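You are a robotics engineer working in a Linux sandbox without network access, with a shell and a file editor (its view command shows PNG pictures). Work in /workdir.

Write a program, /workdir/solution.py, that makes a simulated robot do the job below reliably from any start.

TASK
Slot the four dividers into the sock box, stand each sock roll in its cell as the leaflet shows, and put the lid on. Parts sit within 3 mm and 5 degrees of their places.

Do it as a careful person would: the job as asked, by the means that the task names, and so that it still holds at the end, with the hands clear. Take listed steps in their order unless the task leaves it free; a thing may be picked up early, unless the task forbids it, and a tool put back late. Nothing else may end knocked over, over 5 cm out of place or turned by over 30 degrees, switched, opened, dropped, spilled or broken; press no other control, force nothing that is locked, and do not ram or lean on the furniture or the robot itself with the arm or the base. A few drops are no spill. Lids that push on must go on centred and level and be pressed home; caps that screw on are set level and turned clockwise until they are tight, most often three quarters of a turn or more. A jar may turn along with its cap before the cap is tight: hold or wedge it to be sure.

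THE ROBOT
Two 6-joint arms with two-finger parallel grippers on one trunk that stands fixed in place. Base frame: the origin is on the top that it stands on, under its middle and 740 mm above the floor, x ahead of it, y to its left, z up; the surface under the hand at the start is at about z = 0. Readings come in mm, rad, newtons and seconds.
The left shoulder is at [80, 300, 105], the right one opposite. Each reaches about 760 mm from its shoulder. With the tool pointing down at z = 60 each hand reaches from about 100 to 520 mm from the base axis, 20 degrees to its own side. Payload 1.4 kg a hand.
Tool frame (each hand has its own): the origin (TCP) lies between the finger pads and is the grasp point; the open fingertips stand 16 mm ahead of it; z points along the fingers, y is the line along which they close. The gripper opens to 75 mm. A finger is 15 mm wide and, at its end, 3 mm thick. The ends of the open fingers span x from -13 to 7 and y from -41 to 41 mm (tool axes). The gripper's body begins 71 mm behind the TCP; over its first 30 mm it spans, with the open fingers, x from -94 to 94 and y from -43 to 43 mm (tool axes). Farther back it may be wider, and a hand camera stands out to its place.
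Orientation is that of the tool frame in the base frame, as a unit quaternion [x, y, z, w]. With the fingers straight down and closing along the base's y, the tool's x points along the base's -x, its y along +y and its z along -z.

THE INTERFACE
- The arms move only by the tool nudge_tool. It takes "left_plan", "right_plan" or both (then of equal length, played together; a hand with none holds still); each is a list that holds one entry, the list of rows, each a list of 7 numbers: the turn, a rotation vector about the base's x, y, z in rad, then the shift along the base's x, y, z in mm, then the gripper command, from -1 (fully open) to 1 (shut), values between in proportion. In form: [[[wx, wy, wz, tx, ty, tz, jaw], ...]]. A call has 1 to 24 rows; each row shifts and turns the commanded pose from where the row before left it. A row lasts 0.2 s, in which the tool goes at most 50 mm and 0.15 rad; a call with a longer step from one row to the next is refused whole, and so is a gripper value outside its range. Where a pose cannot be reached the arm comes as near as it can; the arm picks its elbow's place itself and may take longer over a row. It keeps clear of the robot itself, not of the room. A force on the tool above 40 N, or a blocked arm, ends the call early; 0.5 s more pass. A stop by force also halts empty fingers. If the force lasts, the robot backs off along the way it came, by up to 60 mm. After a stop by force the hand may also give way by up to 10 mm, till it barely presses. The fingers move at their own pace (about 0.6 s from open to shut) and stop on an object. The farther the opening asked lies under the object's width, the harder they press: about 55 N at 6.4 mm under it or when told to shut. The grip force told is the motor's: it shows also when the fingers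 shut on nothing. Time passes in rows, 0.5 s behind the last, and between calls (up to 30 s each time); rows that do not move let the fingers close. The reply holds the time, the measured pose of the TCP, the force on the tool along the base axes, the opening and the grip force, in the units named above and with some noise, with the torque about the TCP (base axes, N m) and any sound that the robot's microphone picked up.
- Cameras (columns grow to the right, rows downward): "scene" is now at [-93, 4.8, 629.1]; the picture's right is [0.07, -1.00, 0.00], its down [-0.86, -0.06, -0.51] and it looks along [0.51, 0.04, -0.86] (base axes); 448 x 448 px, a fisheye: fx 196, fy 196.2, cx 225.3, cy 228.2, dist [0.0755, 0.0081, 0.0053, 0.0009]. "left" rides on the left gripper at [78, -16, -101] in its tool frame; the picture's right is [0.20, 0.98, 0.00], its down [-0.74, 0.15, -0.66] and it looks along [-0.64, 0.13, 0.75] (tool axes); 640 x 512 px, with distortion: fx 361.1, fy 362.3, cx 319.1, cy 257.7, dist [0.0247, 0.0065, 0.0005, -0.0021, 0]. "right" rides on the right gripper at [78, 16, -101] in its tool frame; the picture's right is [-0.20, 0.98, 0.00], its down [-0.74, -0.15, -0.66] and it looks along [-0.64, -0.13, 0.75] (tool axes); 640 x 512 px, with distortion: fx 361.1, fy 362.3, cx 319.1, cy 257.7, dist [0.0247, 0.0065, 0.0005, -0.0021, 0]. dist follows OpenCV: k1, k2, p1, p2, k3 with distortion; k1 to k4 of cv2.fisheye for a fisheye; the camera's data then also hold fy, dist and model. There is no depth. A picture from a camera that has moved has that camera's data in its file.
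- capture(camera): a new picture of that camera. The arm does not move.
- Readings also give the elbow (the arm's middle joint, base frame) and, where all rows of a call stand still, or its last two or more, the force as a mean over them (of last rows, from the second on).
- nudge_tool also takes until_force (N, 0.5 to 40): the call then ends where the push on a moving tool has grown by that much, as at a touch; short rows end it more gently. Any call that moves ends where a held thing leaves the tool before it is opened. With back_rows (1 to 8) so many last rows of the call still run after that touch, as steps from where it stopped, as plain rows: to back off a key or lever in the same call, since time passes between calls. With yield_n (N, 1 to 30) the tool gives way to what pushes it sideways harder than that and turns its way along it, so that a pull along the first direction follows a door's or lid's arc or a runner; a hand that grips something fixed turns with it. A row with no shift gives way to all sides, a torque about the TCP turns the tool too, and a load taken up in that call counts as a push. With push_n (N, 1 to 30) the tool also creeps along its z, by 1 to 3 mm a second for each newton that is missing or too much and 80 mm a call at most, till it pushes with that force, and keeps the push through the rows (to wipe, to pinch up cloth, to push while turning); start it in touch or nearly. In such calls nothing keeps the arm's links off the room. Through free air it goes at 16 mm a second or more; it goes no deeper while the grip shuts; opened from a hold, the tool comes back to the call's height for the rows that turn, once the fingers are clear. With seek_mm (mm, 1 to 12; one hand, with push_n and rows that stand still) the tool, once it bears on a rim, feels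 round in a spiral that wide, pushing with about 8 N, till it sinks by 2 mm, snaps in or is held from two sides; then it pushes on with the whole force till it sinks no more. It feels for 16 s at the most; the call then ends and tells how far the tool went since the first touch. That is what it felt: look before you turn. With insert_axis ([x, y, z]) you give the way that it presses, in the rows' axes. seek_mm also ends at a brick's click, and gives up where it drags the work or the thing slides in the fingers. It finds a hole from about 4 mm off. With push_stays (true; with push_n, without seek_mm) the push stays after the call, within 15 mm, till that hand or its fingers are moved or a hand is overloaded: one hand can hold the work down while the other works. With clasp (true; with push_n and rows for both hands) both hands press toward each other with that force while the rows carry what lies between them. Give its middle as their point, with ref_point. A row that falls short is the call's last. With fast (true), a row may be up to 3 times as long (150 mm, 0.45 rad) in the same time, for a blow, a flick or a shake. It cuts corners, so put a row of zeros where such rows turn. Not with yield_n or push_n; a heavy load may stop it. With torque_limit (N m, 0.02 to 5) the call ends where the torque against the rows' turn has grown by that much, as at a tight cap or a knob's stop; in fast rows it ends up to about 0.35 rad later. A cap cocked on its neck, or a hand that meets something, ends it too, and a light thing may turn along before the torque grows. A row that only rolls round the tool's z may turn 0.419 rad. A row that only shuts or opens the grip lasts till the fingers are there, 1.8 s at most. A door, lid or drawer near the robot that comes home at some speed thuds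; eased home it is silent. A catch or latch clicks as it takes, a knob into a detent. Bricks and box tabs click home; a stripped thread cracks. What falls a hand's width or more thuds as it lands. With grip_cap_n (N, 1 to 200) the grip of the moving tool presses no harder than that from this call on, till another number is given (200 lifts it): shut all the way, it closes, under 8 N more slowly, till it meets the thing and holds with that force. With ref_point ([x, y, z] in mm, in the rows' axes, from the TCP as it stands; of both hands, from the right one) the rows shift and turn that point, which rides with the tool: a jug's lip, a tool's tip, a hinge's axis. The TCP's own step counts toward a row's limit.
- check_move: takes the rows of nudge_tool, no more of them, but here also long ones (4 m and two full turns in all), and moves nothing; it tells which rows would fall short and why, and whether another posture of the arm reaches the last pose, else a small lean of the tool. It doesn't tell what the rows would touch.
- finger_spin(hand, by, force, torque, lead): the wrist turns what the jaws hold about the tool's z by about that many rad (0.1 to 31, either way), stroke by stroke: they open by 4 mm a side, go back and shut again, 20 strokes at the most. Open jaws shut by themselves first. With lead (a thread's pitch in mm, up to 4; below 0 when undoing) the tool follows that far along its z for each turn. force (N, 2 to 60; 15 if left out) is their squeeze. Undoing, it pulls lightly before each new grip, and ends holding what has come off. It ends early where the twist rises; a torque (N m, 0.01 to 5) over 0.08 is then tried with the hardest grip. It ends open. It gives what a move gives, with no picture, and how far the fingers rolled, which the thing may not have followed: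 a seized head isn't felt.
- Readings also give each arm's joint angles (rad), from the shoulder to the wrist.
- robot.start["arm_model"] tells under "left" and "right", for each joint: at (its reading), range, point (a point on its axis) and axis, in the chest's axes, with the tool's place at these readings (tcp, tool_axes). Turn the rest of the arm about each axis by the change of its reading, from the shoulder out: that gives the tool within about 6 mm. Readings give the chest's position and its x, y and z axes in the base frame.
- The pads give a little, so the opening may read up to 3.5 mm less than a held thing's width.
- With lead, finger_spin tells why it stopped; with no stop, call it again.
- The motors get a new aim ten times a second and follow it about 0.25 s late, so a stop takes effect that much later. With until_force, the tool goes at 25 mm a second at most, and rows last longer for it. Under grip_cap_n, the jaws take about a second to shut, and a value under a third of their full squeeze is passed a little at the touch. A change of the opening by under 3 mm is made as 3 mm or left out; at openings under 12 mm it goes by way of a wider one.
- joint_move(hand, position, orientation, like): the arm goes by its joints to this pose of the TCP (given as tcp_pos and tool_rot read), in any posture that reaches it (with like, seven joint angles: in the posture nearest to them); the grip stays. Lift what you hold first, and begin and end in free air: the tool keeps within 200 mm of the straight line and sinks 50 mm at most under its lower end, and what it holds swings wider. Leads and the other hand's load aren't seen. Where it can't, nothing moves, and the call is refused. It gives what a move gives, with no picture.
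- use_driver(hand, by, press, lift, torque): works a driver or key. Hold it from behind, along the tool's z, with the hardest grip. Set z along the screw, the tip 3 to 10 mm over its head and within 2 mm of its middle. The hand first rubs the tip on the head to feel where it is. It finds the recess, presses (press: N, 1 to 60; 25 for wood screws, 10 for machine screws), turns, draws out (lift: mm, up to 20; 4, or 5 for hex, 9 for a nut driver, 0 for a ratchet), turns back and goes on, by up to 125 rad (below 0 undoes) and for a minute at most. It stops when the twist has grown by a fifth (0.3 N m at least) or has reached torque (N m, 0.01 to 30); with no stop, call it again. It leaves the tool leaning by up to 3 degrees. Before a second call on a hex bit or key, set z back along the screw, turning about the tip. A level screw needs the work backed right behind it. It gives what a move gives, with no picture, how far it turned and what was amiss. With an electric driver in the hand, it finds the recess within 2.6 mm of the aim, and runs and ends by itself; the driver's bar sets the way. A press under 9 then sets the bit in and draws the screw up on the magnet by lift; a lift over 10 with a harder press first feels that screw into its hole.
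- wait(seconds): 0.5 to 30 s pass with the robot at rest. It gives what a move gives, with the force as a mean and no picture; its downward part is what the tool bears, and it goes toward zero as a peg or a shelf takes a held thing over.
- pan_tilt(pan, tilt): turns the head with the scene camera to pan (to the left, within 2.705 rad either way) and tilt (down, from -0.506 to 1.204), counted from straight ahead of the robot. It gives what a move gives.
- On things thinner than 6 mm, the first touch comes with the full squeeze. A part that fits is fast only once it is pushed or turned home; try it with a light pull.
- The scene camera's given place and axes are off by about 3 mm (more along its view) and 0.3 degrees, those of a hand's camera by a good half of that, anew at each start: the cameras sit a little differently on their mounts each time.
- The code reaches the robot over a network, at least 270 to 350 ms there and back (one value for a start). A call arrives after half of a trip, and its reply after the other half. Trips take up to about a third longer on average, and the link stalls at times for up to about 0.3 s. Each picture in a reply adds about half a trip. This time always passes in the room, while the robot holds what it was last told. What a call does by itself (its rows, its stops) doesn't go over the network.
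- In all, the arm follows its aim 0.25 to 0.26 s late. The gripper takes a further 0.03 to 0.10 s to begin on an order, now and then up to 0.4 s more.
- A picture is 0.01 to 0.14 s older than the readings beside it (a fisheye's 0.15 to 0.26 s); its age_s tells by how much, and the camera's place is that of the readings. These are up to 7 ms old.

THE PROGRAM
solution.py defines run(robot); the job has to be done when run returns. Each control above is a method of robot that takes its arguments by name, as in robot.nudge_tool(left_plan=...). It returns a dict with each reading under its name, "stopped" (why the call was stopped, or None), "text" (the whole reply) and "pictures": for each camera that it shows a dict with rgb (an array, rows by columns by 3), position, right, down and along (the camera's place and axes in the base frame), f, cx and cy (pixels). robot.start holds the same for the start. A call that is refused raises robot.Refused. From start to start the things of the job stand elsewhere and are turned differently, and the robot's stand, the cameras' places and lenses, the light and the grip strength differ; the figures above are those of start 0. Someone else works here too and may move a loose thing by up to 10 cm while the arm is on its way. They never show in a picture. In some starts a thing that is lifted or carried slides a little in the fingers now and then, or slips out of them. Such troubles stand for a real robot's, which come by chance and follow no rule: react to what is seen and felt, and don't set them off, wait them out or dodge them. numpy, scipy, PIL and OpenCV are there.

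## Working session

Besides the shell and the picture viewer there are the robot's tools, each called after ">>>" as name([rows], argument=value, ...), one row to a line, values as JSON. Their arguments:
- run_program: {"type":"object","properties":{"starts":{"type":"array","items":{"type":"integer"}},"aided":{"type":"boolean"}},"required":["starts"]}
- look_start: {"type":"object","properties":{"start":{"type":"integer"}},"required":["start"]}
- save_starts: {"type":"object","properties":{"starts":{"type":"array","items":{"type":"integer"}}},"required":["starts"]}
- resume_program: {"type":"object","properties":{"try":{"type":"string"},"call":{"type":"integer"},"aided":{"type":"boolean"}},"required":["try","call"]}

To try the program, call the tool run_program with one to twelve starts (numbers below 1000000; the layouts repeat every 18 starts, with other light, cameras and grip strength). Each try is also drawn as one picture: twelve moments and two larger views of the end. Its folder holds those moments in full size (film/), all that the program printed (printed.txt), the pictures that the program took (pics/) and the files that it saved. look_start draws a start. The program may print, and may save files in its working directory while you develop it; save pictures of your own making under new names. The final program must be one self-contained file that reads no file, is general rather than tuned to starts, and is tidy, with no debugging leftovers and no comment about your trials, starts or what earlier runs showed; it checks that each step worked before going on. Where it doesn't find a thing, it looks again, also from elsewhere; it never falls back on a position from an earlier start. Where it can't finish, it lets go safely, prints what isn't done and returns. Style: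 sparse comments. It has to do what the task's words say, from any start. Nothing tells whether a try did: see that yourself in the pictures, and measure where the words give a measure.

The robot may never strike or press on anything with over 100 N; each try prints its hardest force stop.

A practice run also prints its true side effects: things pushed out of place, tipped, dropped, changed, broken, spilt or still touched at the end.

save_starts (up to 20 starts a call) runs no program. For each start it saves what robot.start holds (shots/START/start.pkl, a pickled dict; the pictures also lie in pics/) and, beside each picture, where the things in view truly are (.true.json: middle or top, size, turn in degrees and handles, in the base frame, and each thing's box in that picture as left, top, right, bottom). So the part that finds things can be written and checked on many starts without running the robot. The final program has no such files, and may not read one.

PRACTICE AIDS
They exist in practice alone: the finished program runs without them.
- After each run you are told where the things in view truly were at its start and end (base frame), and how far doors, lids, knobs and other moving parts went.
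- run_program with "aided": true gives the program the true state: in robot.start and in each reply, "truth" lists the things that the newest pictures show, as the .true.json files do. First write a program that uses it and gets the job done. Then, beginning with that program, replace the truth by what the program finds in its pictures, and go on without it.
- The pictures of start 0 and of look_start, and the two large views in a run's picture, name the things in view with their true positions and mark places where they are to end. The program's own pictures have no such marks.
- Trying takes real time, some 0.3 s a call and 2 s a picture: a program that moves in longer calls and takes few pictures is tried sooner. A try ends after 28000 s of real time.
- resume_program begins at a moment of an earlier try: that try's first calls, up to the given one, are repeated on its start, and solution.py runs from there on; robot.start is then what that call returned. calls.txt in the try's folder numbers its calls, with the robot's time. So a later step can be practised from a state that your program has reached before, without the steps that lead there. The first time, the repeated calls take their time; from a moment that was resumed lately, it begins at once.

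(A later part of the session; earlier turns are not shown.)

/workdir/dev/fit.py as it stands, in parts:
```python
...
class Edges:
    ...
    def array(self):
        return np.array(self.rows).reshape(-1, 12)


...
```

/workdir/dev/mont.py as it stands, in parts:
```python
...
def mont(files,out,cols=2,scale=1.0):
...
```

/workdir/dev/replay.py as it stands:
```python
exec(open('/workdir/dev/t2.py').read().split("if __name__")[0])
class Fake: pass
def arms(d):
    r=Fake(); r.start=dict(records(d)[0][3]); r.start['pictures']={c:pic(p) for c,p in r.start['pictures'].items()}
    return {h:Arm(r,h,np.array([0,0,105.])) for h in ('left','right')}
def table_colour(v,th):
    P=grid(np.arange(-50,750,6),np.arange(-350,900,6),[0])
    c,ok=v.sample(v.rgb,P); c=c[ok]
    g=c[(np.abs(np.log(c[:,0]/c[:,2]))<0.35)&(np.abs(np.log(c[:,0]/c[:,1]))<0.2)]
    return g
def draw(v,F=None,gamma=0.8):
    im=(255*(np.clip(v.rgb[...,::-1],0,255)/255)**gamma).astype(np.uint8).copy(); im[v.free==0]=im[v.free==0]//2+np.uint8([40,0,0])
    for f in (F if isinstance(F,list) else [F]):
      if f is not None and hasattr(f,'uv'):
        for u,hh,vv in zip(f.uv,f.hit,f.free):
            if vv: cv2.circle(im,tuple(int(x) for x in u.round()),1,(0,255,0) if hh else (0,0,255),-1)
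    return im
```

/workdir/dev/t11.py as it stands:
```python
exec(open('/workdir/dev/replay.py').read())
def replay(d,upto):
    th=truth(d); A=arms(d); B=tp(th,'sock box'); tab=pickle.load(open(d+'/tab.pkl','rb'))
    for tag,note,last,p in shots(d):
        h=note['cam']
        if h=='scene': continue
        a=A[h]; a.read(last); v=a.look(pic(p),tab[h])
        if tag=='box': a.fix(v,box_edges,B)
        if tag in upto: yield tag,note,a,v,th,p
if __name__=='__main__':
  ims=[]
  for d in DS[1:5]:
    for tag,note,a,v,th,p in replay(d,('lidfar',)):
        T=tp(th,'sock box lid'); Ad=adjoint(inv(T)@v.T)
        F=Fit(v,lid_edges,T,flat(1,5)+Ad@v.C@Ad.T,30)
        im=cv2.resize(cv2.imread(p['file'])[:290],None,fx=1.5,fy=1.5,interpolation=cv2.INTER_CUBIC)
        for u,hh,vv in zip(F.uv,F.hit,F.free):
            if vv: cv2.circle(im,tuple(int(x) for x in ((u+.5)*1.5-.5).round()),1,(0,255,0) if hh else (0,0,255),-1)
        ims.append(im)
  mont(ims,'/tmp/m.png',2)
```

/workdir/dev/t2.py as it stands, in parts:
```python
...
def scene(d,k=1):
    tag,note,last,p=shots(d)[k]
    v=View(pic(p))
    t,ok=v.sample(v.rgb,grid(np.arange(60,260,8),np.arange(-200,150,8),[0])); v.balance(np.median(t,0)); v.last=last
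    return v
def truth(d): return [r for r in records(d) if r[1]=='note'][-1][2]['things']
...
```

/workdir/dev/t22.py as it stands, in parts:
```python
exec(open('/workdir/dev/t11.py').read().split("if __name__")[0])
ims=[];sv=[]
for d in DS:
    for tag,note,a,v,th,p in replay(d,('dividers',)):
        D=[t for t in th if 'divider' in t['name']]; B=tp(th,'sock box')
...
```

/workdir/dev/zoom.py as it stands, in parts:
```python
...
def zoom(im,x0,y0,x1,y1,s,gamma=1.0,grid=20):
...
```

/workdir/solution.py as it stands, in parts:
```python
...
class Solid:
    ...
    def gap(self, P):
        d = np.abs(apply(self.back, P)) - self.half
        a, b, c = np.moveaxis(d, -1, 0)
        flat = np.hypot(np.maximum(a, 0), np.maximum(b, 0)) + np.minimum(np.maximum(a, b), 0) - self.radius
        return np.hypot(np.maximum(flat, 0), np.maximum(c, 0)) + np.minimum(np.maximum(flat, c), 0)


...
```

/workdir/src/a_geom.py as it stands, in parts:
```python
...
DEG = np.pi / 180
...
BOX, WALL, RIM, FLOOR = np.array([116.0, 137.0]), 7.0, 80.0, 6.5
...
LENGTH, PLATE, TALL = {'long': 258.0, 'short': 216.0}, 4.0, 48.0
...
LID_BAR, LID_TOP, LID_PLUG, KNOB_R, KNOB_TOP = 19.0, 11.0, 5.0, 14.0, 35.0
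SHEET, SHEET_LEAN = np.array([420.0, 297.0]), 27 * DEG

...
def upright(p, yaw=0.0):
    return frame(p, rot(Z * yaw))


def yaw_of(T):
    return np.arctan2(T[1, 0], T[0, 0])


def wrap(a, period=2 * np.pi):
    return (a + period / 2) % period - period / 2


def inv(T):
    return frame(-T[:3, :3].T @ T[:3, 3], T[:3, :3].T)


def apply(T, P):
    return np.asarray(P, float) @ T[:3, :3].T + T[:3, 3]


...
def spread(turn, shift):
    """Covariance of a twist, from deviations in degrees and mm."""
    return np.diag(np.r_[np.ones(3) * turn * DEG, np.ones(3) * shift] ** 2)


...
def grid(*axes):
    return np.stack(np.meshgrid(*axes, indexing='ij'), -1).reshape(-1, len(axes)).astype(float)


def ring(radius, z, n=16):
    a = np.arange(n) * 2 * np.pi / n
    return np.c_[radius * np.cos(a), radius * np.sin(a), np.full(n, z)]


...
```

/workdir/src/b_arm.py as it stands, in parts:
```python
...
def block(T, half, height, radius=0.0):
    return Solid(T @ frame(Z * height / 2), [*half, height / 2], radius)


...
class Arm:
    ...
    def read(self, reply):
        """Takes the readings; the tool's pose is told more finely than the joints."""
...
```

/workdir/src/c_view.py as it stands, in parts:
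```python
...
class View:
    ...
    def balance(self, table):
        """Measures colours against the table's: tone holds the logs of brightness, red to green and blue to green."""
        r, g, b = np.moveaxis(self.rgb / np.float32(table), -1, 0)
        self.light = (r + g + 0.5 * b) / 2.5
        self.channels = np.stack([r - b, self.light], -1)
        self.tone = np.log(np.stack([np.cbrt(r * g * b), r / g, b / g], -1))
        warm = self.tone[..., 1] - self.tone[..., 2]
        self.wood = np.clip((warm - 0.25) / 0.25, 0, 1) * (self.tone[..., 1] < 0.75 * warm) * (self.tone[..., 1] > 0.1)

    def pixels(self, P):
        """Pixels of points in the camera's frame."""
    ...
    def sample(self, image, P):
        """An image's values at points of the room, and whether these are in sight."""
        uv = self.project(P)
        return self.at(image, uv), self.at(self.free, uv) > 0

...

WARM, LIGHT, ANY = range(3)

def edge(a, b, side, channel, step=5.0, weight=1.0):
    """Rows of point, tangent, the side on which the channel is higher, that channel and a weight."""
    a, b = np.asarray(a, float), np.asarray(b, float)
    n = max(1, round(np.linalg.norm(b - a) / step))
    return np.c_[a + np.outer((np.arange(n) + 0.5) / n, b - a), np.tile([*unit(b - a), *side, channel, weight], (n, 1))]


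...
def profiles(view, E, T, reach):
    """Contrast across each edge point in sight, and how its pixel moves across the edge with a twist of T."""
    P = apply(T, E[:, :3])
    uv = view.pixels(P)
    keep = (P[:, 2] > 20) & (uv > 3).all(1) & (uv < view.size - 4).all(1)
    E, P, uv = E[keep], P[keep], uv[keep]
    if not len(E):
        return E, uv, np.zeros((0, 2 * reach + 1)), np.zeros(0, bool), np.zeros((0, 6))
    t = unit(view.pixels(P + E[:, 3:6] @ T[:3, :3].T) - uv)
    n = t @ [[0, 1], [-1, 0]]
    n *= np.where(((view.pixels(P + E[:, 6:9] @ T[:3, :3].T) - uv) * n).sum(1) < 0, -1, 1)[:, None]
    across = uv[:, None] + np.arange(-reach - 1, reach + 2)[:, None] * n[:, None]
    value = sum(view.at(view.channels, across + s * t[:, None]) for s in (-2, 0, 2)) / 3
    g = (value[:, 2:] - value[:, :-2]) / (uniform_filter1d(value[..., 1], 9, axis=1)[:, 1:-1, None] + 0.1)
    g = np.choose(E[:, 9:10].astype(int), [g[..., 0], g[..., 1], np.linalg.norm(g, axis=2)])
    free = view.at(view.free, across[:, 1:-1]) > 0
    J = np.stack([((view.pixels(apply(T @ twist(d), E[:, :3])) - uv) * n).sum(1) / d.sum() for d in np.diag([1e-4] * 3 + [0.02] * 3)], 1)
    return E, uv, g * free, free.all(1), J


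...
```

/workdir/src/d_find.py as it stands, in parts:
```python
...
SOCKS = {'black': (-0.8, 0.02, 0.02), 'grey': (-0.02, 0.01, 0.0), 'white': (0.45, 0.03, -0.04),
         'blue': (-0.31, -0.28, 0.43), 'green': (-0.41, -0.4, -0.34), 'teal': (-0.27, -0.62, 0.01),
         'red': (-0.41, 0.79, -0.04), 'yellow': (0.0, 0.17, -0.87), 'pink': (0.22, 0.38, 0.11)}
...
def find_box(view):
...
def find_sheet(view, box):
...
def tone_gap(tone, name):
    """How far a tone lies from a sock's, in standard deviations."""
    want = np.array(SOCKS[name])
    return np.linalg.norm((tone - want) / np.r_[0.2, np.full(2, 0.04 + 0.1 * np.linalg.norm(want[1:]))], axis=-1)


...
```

View /tmp/m.png

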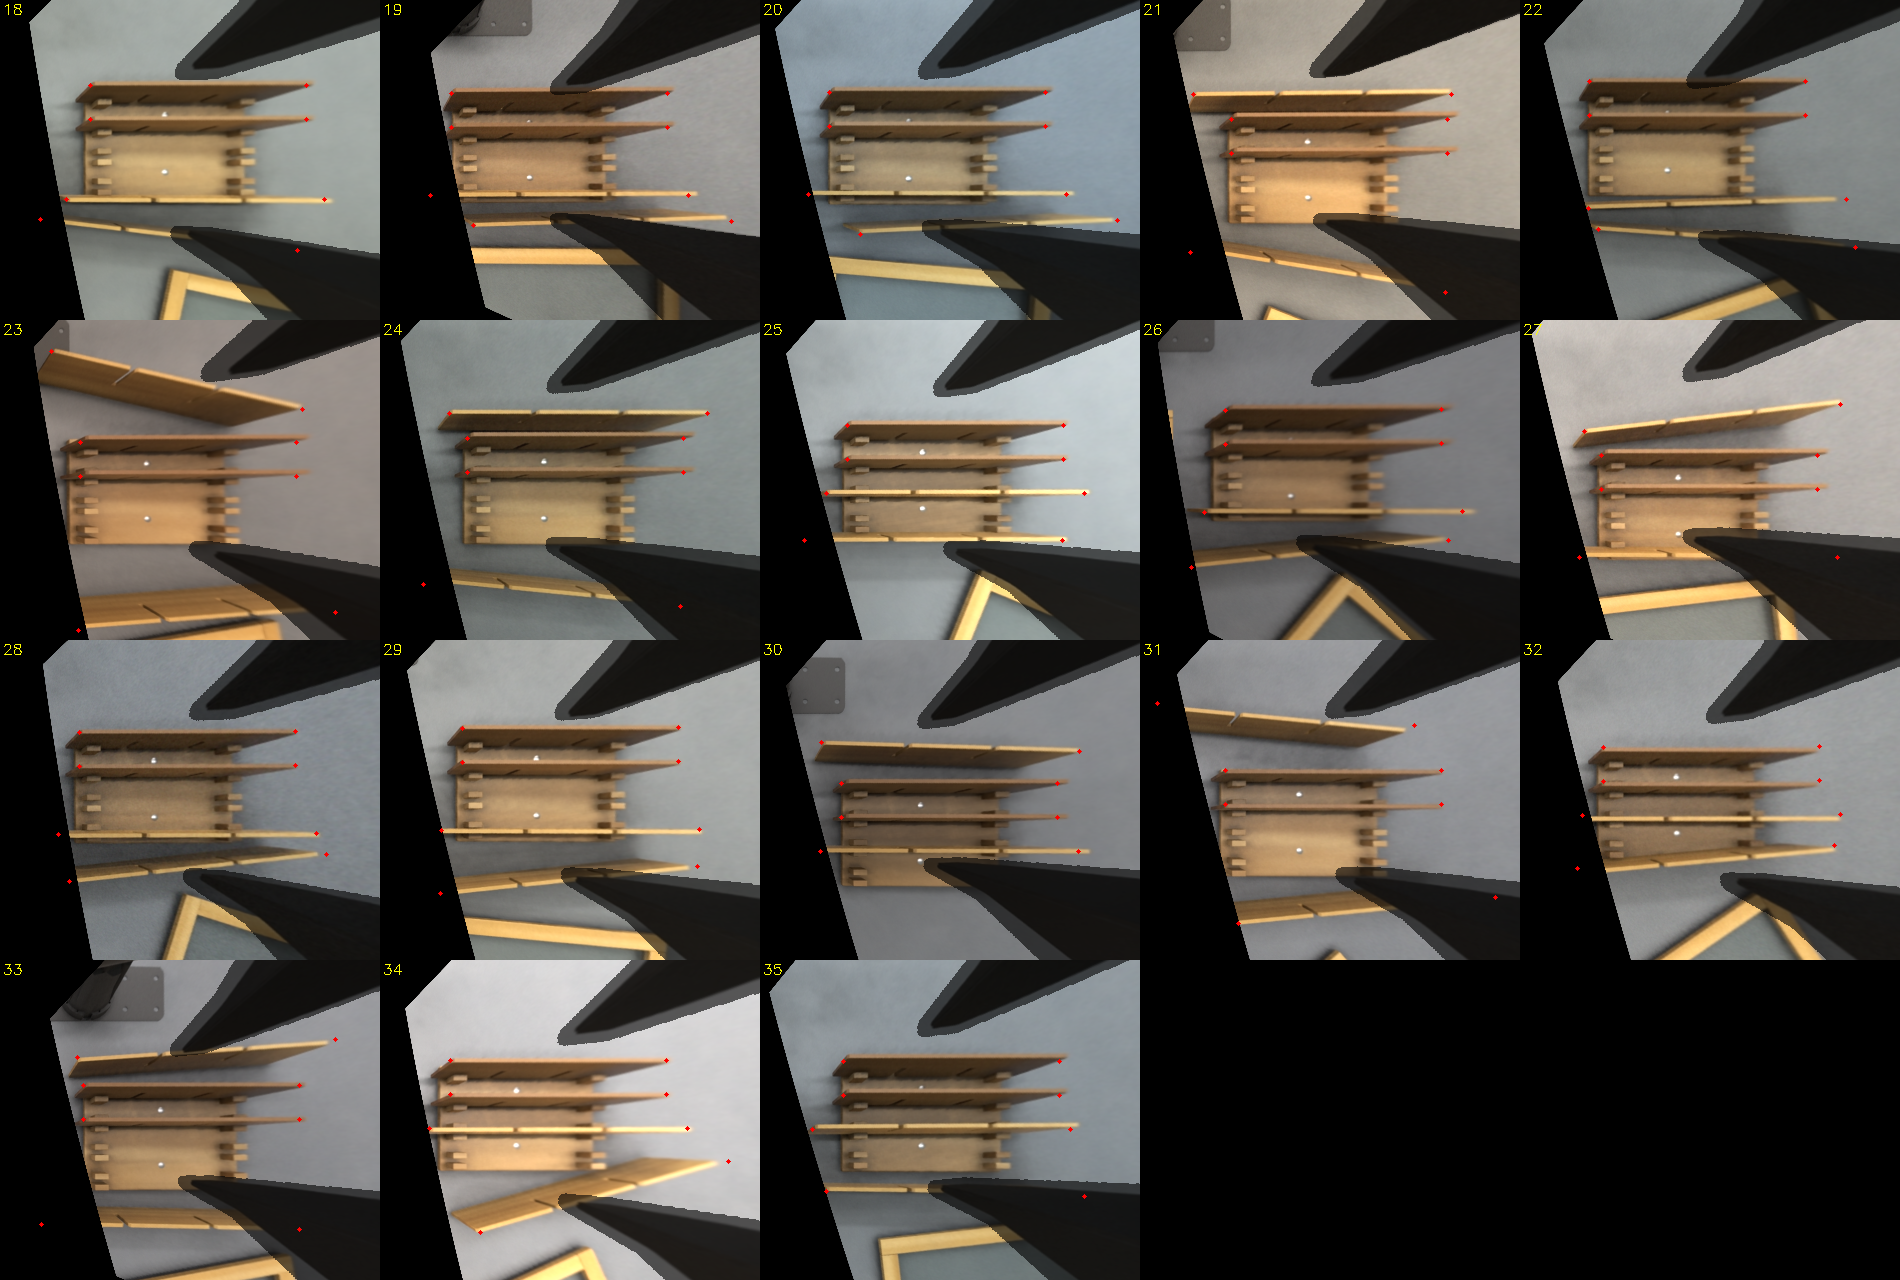

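```bash
cd /workdir && cat > dev/t23.py <<'E'
exec(open('/workdir/dev/t11.py').read().split("if __name__")[0])
for d in DS[::2]:
    for tag,note,a,v,th,p in replay(d,('dividers',)):
        D=[t for t in th if 'divider' in t['name']]
        s=sorted([t for t in D if 'short' in t['name']],key=lambda t:t['centre'][0])
        def tone(t,dy,z,xs=np.arange(-40,40,2.)):
            T=upright([*t['centre'][:2],0],t['yaw']*DEG); eye=apply(inv(T),v.T[:3,3])
            x,ok=v.sample(v.tone,apply(T,grid(xs,[dy*np.sign(eye[1])],[z]))); return np.median(x[ok],0) if ok.any() else np.zeros(3)
        def top(t,xs=np.arange(-40,40,2.)): return max((tone(t,dy,t['foot_top_z'][1],xs) for dy in np.arange(-3,3.1,.5)),key=lambda x:x[0]+3*x[1]*('short' in t['name'])-99*(x[1]<0.1))
        l=[t for t in D if 'long' in t['name']][0]
        print(d[-2:],'stop',top(s[0]),top(s[1]),'sside',tone(s[0],2,30),'base',tone(s[1],45,8),'ltop',top(l),top([t for t in D if 'long' in t['name']][1]))
E
python3 dev/t23.py; python3 - <<'E'
exec(open('/workdir/dev/t11.py').read().split("if __name__")[0])
ims=[]
for d in (DS[4],DS[8],DS[12]):
  k=0
  for tag,note,a,v,th,p in replay(d,('divider',)):
    if 'short' in note['truth']['name']:
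        w=v.tone[...,1]+0.45*v.tone[...,2]
        ims+=[cv2.imread(p['file'])[:420,160:480],cv2.cvtColor(np.clip(60+w*1000,0,255).astype(np.uint8),8)[:420,160:480]]
mont(ims,'/tmp/m.png',6)
E
```

```text
18 stop [-0.05  0.25 -0.3 ] [-0.02  0.26 -0.31] sside [-1.18  0.35 -0.53] base [ 0.07  0.21 -0.32] ltop [ 0.1   0.23 -0.45] [ 0.18  0.22 -0.43]
20 stop [ 0.04  0.27 -0.3 ] [ 0.06  0.27 -0.3 ] sside [-1.17  0.34 -0.52] base [ 0.09  0.22 -0.3 ] ltop [ 0.32  0.21 -0.4 ] [ 0.27  0.23 -0.43]
22 stop [-0.12  0.27 -0.3 ] [-0.09  0.27 -0.3 ] sside [-1.32  0.36 -0.58] base [ 0.06  0.2  -0.32] ltop [ 0.04  0.23 -0.47] [ 0.13  0.23 -0.44]
24 stop [-0.07  0.28 -0.31] [-0.1   0.28 -0.3 ] sside [-1.24  0.34 -0.5 ] base [ 0.03  0.22 -0.35] ltop [ 0.23  0.22 -0.4 ] [ 0.1   0.23 -0.47]
26 stop [-0.09  0.27 -0.3 ] [-0.09  0.29 -0.33] sside [-1.22  0.37 -0.58] base [-0.02  0.24 -0.33] ltop [ 0.1   0.24 -0.47] [ 0.17  0.23 -0.46]
28 stop [ 0.05  0.28 -0.31] [ 0.03  0.29 -0.32] sside [-1.06  0.36 -0.55] base [ 0.03  0.25 -0.32] ltop [ 0.24  0.23 -0.46] [ 0.28  0.23 -0.47]
30 stop [-0.01  0.27 -0.28] [ 0.    0.28 -0.29] sside [-1.08  0.35 -0.52] base [-0.15  0.22 -0.3 ] ltop [ 0.26  0.23 -0.44] [ 0.41  0.22 -0.4 ]
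32 stop [ 0.05  0.25 -0.25] [-0.02  0.27 -0.29] sside [-0.99  0.36 -0.53] base [-0.62  0.23 -0.3 ] ltop [ 0.28  0.22 -0.42] [ 0.21  0.22 -0.45]
34 stop [ 0.09  0.24 -0.3 ] [ 0.05  0.24 -0.29] sside [-0.88  0.33 -0.49] base [ 0.03  0.2  -0.3 ] ltop [ 0.35  0.19 -0.4 ] [ 0.3   0.19 -0.38]
```

View /tmp/m.png

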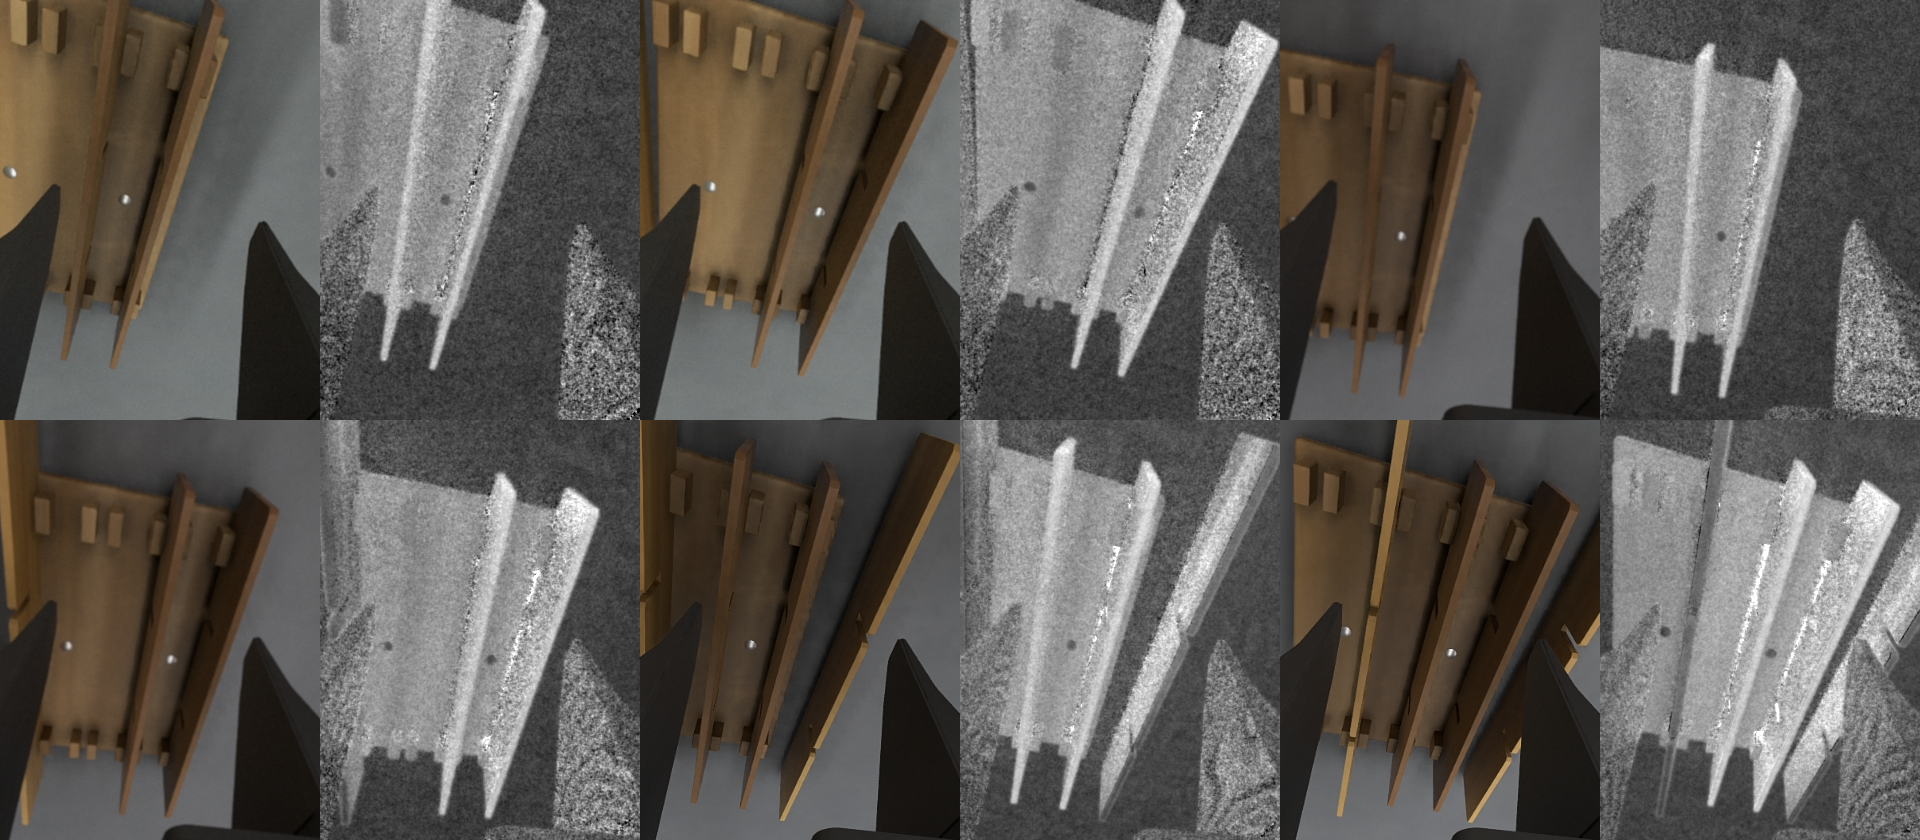

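```bash
cd /workdir && python3 - <<'E'
s=open('src/c_view.py').read()
s=s.replace("self.channels = np.stack([r - b, self.light], -1)","self.channels = np.stack([r - b, self.light, 4 * r - 5.8 * g + 1.8 * b], -1)")
s=s.replace("WARM, LIGHT, ANY = range(3)","WARM, LIGHT, RED, ANY = range(4)  # oak is the warmest thing in sight, walnut the reddest")
s=s.replace("[g[..., 0], g[..., 1], np.linalg.norm(g, axis=2)]","[*np.moveaxis(g, 2, 0), np.linalg.norm(g[..., :2], axis=2)]")
open('src/c_view.py','w').write(s)
E
cat >> src/d_find.py <<'E'


def divider_edges(kind, step=5.0):
    """The divider's frame has its origin at the middle of its lower edge."""
    half, channel = LENGTH[kind] / 2, WARM if kind == 'long' else RED

    def model(eye):
        E = []
        for s in (1, -1):
            E.append(edge([2 - half, s * PLATE / 2, TALL], [half - 2, s * PLATE / 2, TALL], -s * Y, channel, step))
            E.append(edge([s * half, -0.5, TALL], [s * half, 0.5, TALL], -s * X, channel, weight=4))
            for t in (1, -1):
                corner = np.array([s * half, t * PLATE / 2, 0])
                if (eye[0] * s > half) != (eye[1] * t > PLATE / 2):
                    E.append(edge(corner + 3 * Z, corner + (TALL - 3) * Z, [-s, -t, 0], WARM, step, 0.5))
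        return np.concatenate(E)
    return model


def find_dividers(views, T, clear):
    """Kinds and frames of the dividers that stand about the frame T, roughly along its x, where clear(points) holds."""
    along, across, slopes = np.arange(-260, 261, 2.0), np.arange(-220, 221.0), np.arange(-0.5, 0.5, 0.008)
    ridges, tones = [], []
    for z in TALL + np.array([0, 4, 8]):
        P = apply(T, grid(along, across, [z])).reshape(len(along), len(across), 3)
        total = count = tone = 0
        for view in views:
            value, free = view.sample(view.channels, P)
            value = cv2.GaussianBlur(value, (0, 0), 0.7, sigmaY=1.5)
            beside = np.maximum(np.roll(value, 4, 1), np.roll(value, -4, 1))
            ridge = (value - beside)[..., [WARM, RED]].max(-1) / (value[..., LIGHT] + 0.2)
            free = cv2.erode(np.uint8(free), np.ones((3, 9)))
            total += free * (np.clip(ridge / 0.12, 0, 1) * (value[..., WARM] > 0.2 * value[..., LIGHT]) * clear(P) - 0.35)
            count, tone = count + free, tone + value * free[..., None]
        ridges.append(np.float32(total / np.maximum(count, 1)))
        tones.append(tone)
    found = []
    while len(found) < 6:
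        best = (0,)
        for k, ridge in enumerate(ridges):
            for slope in slopes:
                straight = cv2.warpAffine(ridge, np.array([[1, 2 * slope, along[0] * slope], [0, 1, 0]]), ridge.shape[::-1], flags=17)
                sums = np.cumsum(straight, 0)
                sums = sums[110:] - sums[:-110]
                i, j = np.unravel_index(sums.argmax(), sums.shape)
                best = max(best, (sums[i, j], k, slope, i, j))
        if best[0] < 20:
            break
        score, k, slope, i, j = best
        line = np.arange(len(along)), np.clip(j + along * slope, 0, len(across) - 1).round().astype(int)
        tone = (tones[k][line] * np.maximum(ridges[k][line], 0)[:, None])[i:i + 110].sum(0)
        kind = 'short' if tone[RED] > tone[WARM] else 'long'
        n = round(LENGTH[kind] / 2 / np.hypot(1, slope))
        sums = np.convolve(ridges[k][line], np.ones(n), 'same')
        x = np.average(along, weights=np.exp(sums - sums.max()))
        found.append((kind, T @ upright([x, across[j] + x * slope, 4 * k], np.arctan(slope)), score, tone[RED] / tone[WARM]))
        for ridge in ridges:
            ridge[(np.abs(across - across[j] - along[:, None] * slope) < 10) & (np.abs(along - x) < n + 30)[:, None]] = -0.35
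    return found
E
cat > dev/t24.py <<'E'
exec(open('/workdir/dev/t11.py').read().split("if __name__")[0])
for d in DS[int(sys.argv[1])::2]:
    V=[(tag,note,v) for tag,note,a,v,th,p in replay(d,('dividers','divider'))]; th=truth(d)
    D=[t for t in th if 'divider' in t['name']]; B=tp(th,'sock box')
    T=upright([*np.mean([t['centre'] for t in D],0)[:2],0],yaw_of(B)+np.pi/2)
    for name,vs in (('one',V[:1]),('all',V)):
        t0=time.time(); F=find_dividers([v for _,_,v in vs],T,lambda P:block(B,BOX,RIM).gap(P)>8); o='%s %s %.1fs'%(d[-2:],name,time.time()-t0)
        for kind,S,sc,ra in F:
            t=min(D,key=lambda t:abs(apply(inv(S),t['centre'])[1])); e=apply(inv(S),np.array(t['centre'])-24*Z)
            o+=' | %s%s %2.0f %.1f %4.0f %4.1f %2.0f %4.1f'%(kind[0],' ' if kind in t['name'] else '!',sc,ra,*e,wrap(t['yaw']*DEG-yaw_of(S),np.pi)/DEG)
        print(o)
E
export OMP_NUM_THREADS=1; python3 dev/t24.py 0 > /tmp/a.txt & python3 dev/t24.py 1 > /tmp/b.txt; wait; cat /tmp/a.txt /tmp/b.txt | sort -k2,2 -k1,1
```

```text
18 all 1.7s | s  70 1.3   -2 -0.7  0  0.2 | l  69 0.6   -0 -0.2  0 -0.4 | s  66 1.3   -2 -0.7  0  0.2 | l  56 0.6    1 -0.7  0  0.2
19 all 1.6s | l  70 0.6    1 -2.4  0 -0.6 | s  70 1.4   -1 -2.5  0 -0.2 | l  66 0.6   -8 -2.5  0  0.2 | s  65 1.3   -2 -2.5  0 -0.2
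20 all 1.7s | l  70 0.7    2 -3.3  0  0.0 | s  69 1.4   -2 -2.3  0  0.2 | s  69 1.4   -2 -2.3  0  0.2 | l  63 0.7    1 -3.3  0  0.2
21 all 1.7s | s  71 1.3   -2 -4.5  0 -0.2 | l  70 0.6   -1 -4.4  0  0.3 | l  70 0.6   -3 -4.5  0 -0.2 | s  66 1.3   -2 -3.5  0  0.2
22 all 1.6s | s  68 1.3   -2 -1.8  4  0.2 | s  65 1.4   -2 -2.8  4  0.2 | l  62 0.6    9 -1.3  0  0.8 | l  55 0.6    2 -1.9  0  0.9
23 all 1.7s | s  66 1.3   -3 -4.2  0 -0.2 | l  65 0.6   -2 -4.1  0 -0.2 | s  62 1.3   -3 -4.2  0 -0.2 | l  62 0.5   -1 -5.5 -4 -0.3
24 all 1.7s | l  71 0.7   -3 -3.5  0  0.2 | s  71 1.4   -3 -3.5  0  0.2 | s  69 1.3   -3 -3.5  0  0.2 | l  68 0.6   -2 -4.1  0  0.3
25 all 1.7s | l  69 0.7    3 -1.7  0  0.2 | s  68 1.4   -3 -3.7  4  0.2 | s  67 1.4    0 -2.7  0  0.2 | l  66 0.6    1 -2.8  0  0.2
26 all 1.7s | s  64 1.4   -6 -4.0  4  0.7 | l  63 0.7    1 -2.9  0 -0.2 | s  63 1.4   -5 -3.0  4  0.7 | l  59 0.7   -6 -3.0  0  0.7
27 all 1.7s | l  65 0.5   -0 -2.5 -4 -0.6 | s  64 1.3   -3 -4.3  0  0.2 | l  62 0.5   -1 -5.3  0  0.2 | s  50 1.3   -2 -3.2  0 -0.2
28 all 1.8s | s  68 1.4    1  1.0  0  0.2 | l  65 0.7    1  0.1  0 -0.2 | s  64 1.4    1  1.0  0  0.2 | l  54 0.7    3 -0.0  0  0.2
29 all 1.8s | s  70 1.3    2  1.0  0  0.2 | s  69 1.3    1  1.0  0  0.2 | l  66 0.6    2  0.1  0 -0.2 | l  65 0.6    3  0.0  0  0.2
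30 all 1.7s | l  70 0.7   -6 -1.8  4  0.2 | l  69 0.7   -3 -2.7  0 -0.4 | s  69 1.4   -6 -2.8  4  0.2 | s  69 1.4   -7 -2.8  4  0.2
31 all 1.7s | s  70 1.3    5  1.5  0  0.2 | s  69 1.4    3  1.5  0  0.2 | l  69 0.6    2  0.1  0  0.7 | l  65 0.6    0  1.4  0  0.3
32 all 1.7s | s  67 1.4    3  4.0  0  0.2 | s  67 1.4    3  4.0  0  0.2 | l  66 0.6    4  4.0  0  0.2 | l  44 0.6   -4  3.3  4 -0.3
33 all 1.7s | s  70 1.3   -0  0.7  0 -0.2 | s  70 1.4   -1  0.7  0 -0.2 | l  69 0.6    0  1.6  0  0.1 | l  63 0.6    1  0.4  0  0.1
34 all 1.7s | s  63 1.3    3  2.5  0  0.2 | s  63 1.3    5  1.6  0  0.2 | l  62 0.5    7  1.7  0 -0.2 | l  25 0.6   32 -0.1  0  1.0
35 all 1.7s | s  69 1.4   -1 -4.2  0  0.2 | s  68 1.4   -2 -4.3  0 -0.2 | l  65 0.7   -7 -4.2  4 -0.2 | l  64 0.6    1 -5.1  0  0.1
18 one 1.5s | s  71 1.3   -4 -1.8  4 -0.2 | l  68 0.6    2 -1.7  0  0.7 | s  59 1.3   -7 -2.7  8  0.2 | l  33 0.6   48 -1.2  0 -0.4
19 one 1.5s | l  70 0.6  -19 -2.5  8  0.2 | s  64 1.4   -6 -3.5  4 -0.2 | s  52 1.4   -4 -3.5  4 -0.2 | l  39 0.6   10 -4.7 -8 -1.1
20 one 1.8s | s  72 1.4   -9 -5.2  8 -0.2 | s  71 1.4   -9 -4.3  8  0.2 | l  71 0.7  -10 -2.3  8  0.2 | l  33 0.7    9 -4.3 -8  0.0 | s! 32 1.1   91  7.8  8 -0.2
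21 one 1.5s | s  72 1.3  -10 -6.5  8 -0.2 | l  71 0.6   14  0.5 -8 -0.2 | s  70 1.3   -2 -3.5  0 -0.2 | l  51 0.6   11 -4.4  0  0.3
22 one 1.6s | l  72 0.7   14 -3.0 -8  0.4 | s  70 1.4   -4 -2.8  8  0.2 | s  49 1.4   -4 -3.8  8  0.2 | l  34 0.7   80 -1.5  0  0.3
23 one 1.6s | s  72 1.3  -10 -5.2  4 -0.2 | s  71 1.3   -7 -4.2  4 -0.2 | l  64 0.6   -3 -4.1  0 -0.2 | l  50 0.6   23 -3.5  0 -0.3
24 one 1.5s | s  72 1.4   -7 -3.5  4 -0.2 | s  72 1.4   -5 -3.5  0 -0.2 | l  71 0.7    4  0.5 -8  0.2 | l  47 0.6   18 -4.3  0  0.7
25 one 1.6s | l  72 0.6    0 -1.8  4 -0.2 | s  72 1.4   -6 -3.8  8 -0.2 | s  72 1.4   -7 -4.8  8 -0.2 | l  47 0.7   -1 -3.7  0 -0.2
26 one 1.5s | s  72 1.4   -7 -3.0  4 -0.2 | s  71 1.4  -11 -4.0  8  0.2 | l  70 0.6    8 -2.0  0  0.2 | l  36 0.7    8 -4.9 -8 -0.2
27 one 1.3s | s  72 1.2  -11 -5.2  8 -0.2 | l  71 0.5    0 -1.5 -4 -0.6 | s  62 1.2   -2 -2.2  0 -0.2
28 one 1.6s | s  72 1.4   -6 -2.0  8 -0.2 | s  71 1.4   -5 -1.0  8 -0.2 | l  68 0.7    1 -1.0  0  0.2 | l  63 0.6   10 -3.9 -8 -0.2
29 one 1.9s | s  72 1.3   -4 -2.0  8 -0.2 | l  71 0.7   -3  0.0  4  0.7 | s  69 1.3   -4 -1.0  8  0.2 | l  39 0.6    8 -1.9 -4 -0.2 | s! 20 1.1  105 10.0  8  0.2
30 one 1.6s | s  72 1.4   -0 -1.7  0 -0.2 | s  72 1.4   -8 -2.7  4 -0.2 | l  71 0.6  -14 -1.8  8  0.2 | l  71 0.7    0  0.3 -4 -0.4
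31 one 1.6s | s  72 1.4    9  1.5  0 -0.2 | s  72 1.4   -2  0.5  8  0.2 | l  69 0.6   -1  2.4  0  0.3 | l  41 0.6   56 -0.2  0  0.3
32 one 1.6s | l  72 0.6   -2  3.0  4  0.2 | s  71 1.4   -2  2.0  8  0.2 | s  71 1.4   -3  1.0  8  0.2 | l  63 0.6   -4  2.3  4 -0.3
33 one 1.6s | s  72 1.4   -5 -0.3  4 -0.2 | s  71 1.3   -7 -0.3  8 -0.2 | l  53 0.6    9  4.8 -8  0.6 | l  37 0.6   -1 -0.6  0  0.1
34 one 1.7s | s  71 1.2   -6 -1.4  8 -0.2 | l  71 0.5    4  1.7  0 -0.2 | s  70 1.3   -5 -0.4  8  0.2 | l  33 0.6   11 -4.8 -4 -0.3
35 one 1.6s | s  72 1.4   -6 -5.3  4 -0.2 | s  72 1.4   -9 -6.2  8  0.2 | l  71 0.7   -4 -3.2  4 -0.2 | l  32 0.7   79 -6.3 -4 -1.2
```

```bash
cd /workdir && sed -i 's/, np.arctan(slope)), score, tone\[RED\] \/ tone\[WARM\]))/, np.arctan(slope))))/; s/score, k, slope, i, j = best/_, k, slope, i, j = best/' src/d_find.py && cat > dev/t25.py <<'E'
exec(open('/workdir/dev/t11.py').read().split("if __name__")[0])
ims=[];keep=[]
for d in DS:
    sv=scene(d); th=truth(d); B=tp(th,'sock box'); Bs=find_box(sv); S=B@inv(Bs)@find_sheet(sv,Bs)
    for tag,note,a,v,th,p in replay(d,('leaflet',)):
        F=Fit(v,sheet_edges,S,spread(2,8),40); print(d[-2:],F.hits,round(F.share,2),F.d[:3]/DEG,F.d[3:])
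        P=apply(F.T,grid([0],-np.arange(70,230,.5),np.arange(150,-10,-.5))).reshape(320,320,3).transpose(1,0,2)
        im,ok=v.sample(v.rgb,P); ims.append(np.clip(im[...,::-1],0,255).astype(np.uint8))
        t,_=v.sample(v.tone,P); keep.append(t)
mont(ims,'/tmp/m.png',6); np.save('/tmp/panel.npy',keep)
E
python3 dev/t25.py
```

```text
18 154 0.99 [-0.04  3.36 -0.03] [-5.93  2.45  1.42]
19 135 1.0 [-0.13  2.99  0.33] [-6.63  0.13  4.57]
20 140 0.97 [-0.21  1.8  -0.59] [ 1.38  1.05 -0.8 ]
21 177 0.98 [-0.85  2.35  1.  ] [-4.74  2.48  4.53]
22 141 0.97 [-0.67 -0.04  0.24] [0.97 1.47 4.46]
23 156 0.91 [ 0.75  3.03 -0.9 ] [-4.61  6.53  2.83]
24 133 0.9 [-0.43  2.29 -0.61] [1.28 2.1  0.  ]
25 167 1.0 [-0.04  1.54 -0.48] [-2.02  2.05  3.52]
26 112 0.79 [ 0.76  3.48 -3.07] [-8.58  5.82 -4.83]
27 141 0.89 [0.01 5.01 0.14] [1.6  6.29 3.69]
28 145 1.0 [-0.01  1.59  0.26] [-3.03  2.45  3.83]
29 164 0.99 [-0.11  2.04 -0.27] [-0.81  4.7   3.48]
30 161 0.98 [-0.04  3.53 -0.51] [-4.49  1.89  0.27]
31 134 0.85 [-0.12  1.71 -1.11] [-6.14  0.83 -4.39]
32 146 0.95 [ 0.06  3.38 -0.28] [-3.21  3.55  3.12]
33 135 1.0 [-0.    0.95  0.31] [-6.74  0.55  3.12]
34 123 0.92 [ 0.85  0.67 -1.55] [-10.89   6.84   1.15]
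35 118 0.93 [-0.3   3.99 -0.29] [-3.86  6.4   3.73]
```

View /tmp/m.png

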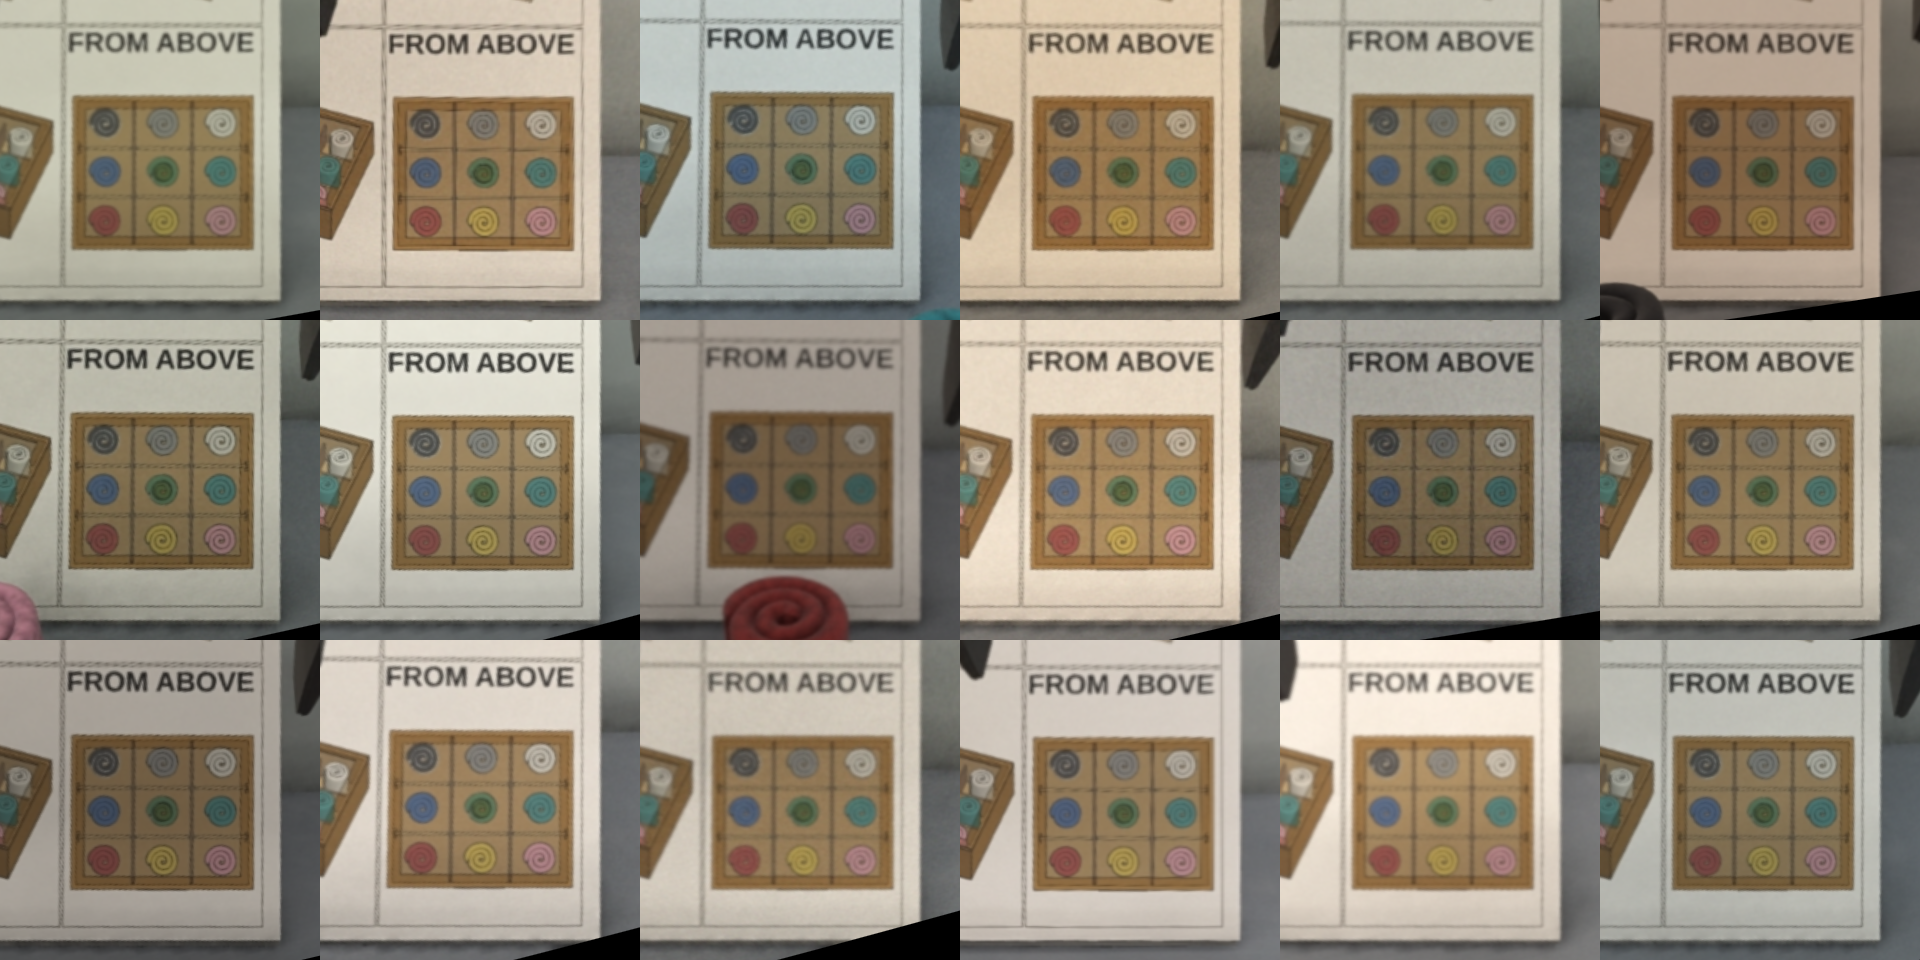

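```bash
cd /workdir && sed -i 's/np.array(\[420.0, 297.0\]), 27 \* DEG/np.array([420.0, 297.0]), 28.5 * DEG/' src/a_geom.py && cat >> src/d_find.py <<'E'


def read_panel(view, sheet):
    """The leaflet's view from above: names of the rolls by cell, back row first and from the left."""
    fit = Fit(view, sheet_edges, sheet, spread(2, 8), 40)
    discs = PANEL + grid([0], [0], [24.5, 0, -24.5])[:, None] + grid([0], [29.3, 0, -29.3], [0])
    tone, free = view.sample(view.tone, apply(fit.T, discs.reshape(9, 1, 3) + ring(5.5, 0)[:, ::-1]))
    tone = np.median(tone, 1) - [np.median(tone[..., 0]) + 0.15, 0.05, -0.08]
    cost = np.array([tone_gap(tone / 0.8, name) for name in SOCKS]).T
    cells, names = linear_sum_assignment(cost ** 2)
    if fit.share > 0.5 and free.all() and cost[cells, names].max() < 5:
        return [list(SOCKS)[k] for k in names], tone, cost
E
sed -i 's/^SHEET, SHEET_LEAN = .*/SHEET, SHEET_LEAN, PANEL = np.array([420.0, 297.0]), 28.5 * DEG, np.array([0, -151.3, 64.5])/' src/a_geom.py
cat > dev/t25.py <<'E'
exec(open('/workdir/dev/t11.py').read().split("if __name__")[0])
T=[];Cc=[]
for d in DS:
    sv=scene(d); th=truth(d); B=tp(th,'sock box'); Bs=find_box(sv); S=B@inv(Bs)@find_sheet(sv,Bs)
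    for tag,note,a,v,th,p in replay(d,('leaflet',)):
        r=read_panel(v,S)
        if r is None: print(d,'none'); continue
        print(r[0]==list(SOCKS),np.diag(r[2]).max().round(1),end='; '); T.append(r[1]); Cc.append(r[2])
print(); print(np.c_[np.mean(T,0),np.std(T,0),list(SOCKS.values())]); print(np.mean(Cc,0))
E
python3 dev/t25.py
```

```text
True 1.9; True 1.9; True 2.3; True 1.9; True 2.0; True 1.9; True 2.0; True 2.5; True 2.2; True 1.9; True 1.7; True 1.8; True 2.0; True 1.9; True 1.7; True 2.1; True 2.3; True 1.8; 
[[-0.36  0.    0.01  0.04  0.01  0.01 -0.8   0.02  0.02]
 [-0.02 -0.01  0.01  0.03  0.    0.01 -0.02  0.01  0.  ]
 [ 0.32  0.   -0.01  0.03  0.    0.01  0.45  0.03 -0.04]
 [-0.21 -0.18  0.27  0.01  0.01  0.01 -0.31 -0.28  0.43]
 [-0.32 -0.23 -0.2   0.01  0.02  0.01 -0.41 -0.4  -0.34]
 [-0.15 -0.39  0.02  0.01  0.02  0.01 -0.27 -0.62  0.01]
 [-0.29  0.5  -0.01  0.05  0.01  0.01 -0.41  0.79 -0.04]
 [ 0.01  0.1  -0.51  0.05  0.01  0.02  0.    0.17 -0.87]
 [ 0.14  0.24  0.09  0.05  0.01  0.01  0.22  0.38  0.11]]
[[ 1.85  2.18  4.66  5.62  5.77  6.18  6.62  7.3   5.93]
 [ 3.92  0.53  2.77  5.67  6.    6.14  6.97  6.98  5.17]
 [ 6.09  2.17  0.87  6.79  6.92  6.98  7.76  7.07  5.08]
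 [ 9.77 10.14 10.77  1.19  7.58  5.    9.15  9.97  8.52]
 [ 9.82  9.72  9.49  7.52  1.56  4.24  9.21  6.27 10.03]
 [12.15 12.08 11.93  5.05  4.15  1.4  10.76  8.64 11.11]
 [14.34 15.14 13.89 11.03 11.67 12.23  1.45  7.81  4.52]
 [15.99 15.7  13.53 12.57  6.84  9.75  7.8   1.9   9.94]
 [ 8.35  7.51  6.89  7.64  9.42  9.31  5.25  7.72  1.12]]
```

```bash
cd /workdir && sed -i 's/tone_gap(tone \/ 0.8, name)/tone_gap(tone \/ 0.65, name)/; s/return \[list(SOCKS)\[k\] for k in names\], tone, cost/return [list(SOCKS)[k] for k in names]/' src/d_find.py && cat > dev/t26.py <<'E'
exec(open('/workdir/dev/t11.py').read().split("if __name__")[0])
def finger_edges(width):
    def model(eye):
        E=[]
        for s in (1,-1):
            E+= [edge([8,s*width/2,15],[-4,s*width/2,15],s*-Y,LIGHT,1)]
    return model
ims=[]
for d in DS:
    for tag,note,a,v,th,p in replay(d,('lid',)):
        im=cv2.imread(p['file']); s=5; o=[]
        for sg in (-1,1):
            P=apply(inv(a.mount),np.array([[x,sg*(a.width/2+y),z] for x in (7,-5) for y,z in ((0,16),(3,16))]+[[7,sg*a.width/2,0],[7,sg*(a.width/2+5.5),0]]))
            uv=v.pixels(P); c=uv[0].round().astype(int)-[16,12]
            z=zoom(im,c[0],c[1],c[0]+32,c[1]+50,s,0.7,0)
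            for u in uv: cv2.circle(z,tuple(int(x) for x in (u-c+.5)*s),2,(0,0,255),-1)
            o.append(z)
        ims.append(np.hstack(o))
mont(ims,'/tmp/m.png',6)
E
python3 dev/t26.py
```

```text
(no output)
```

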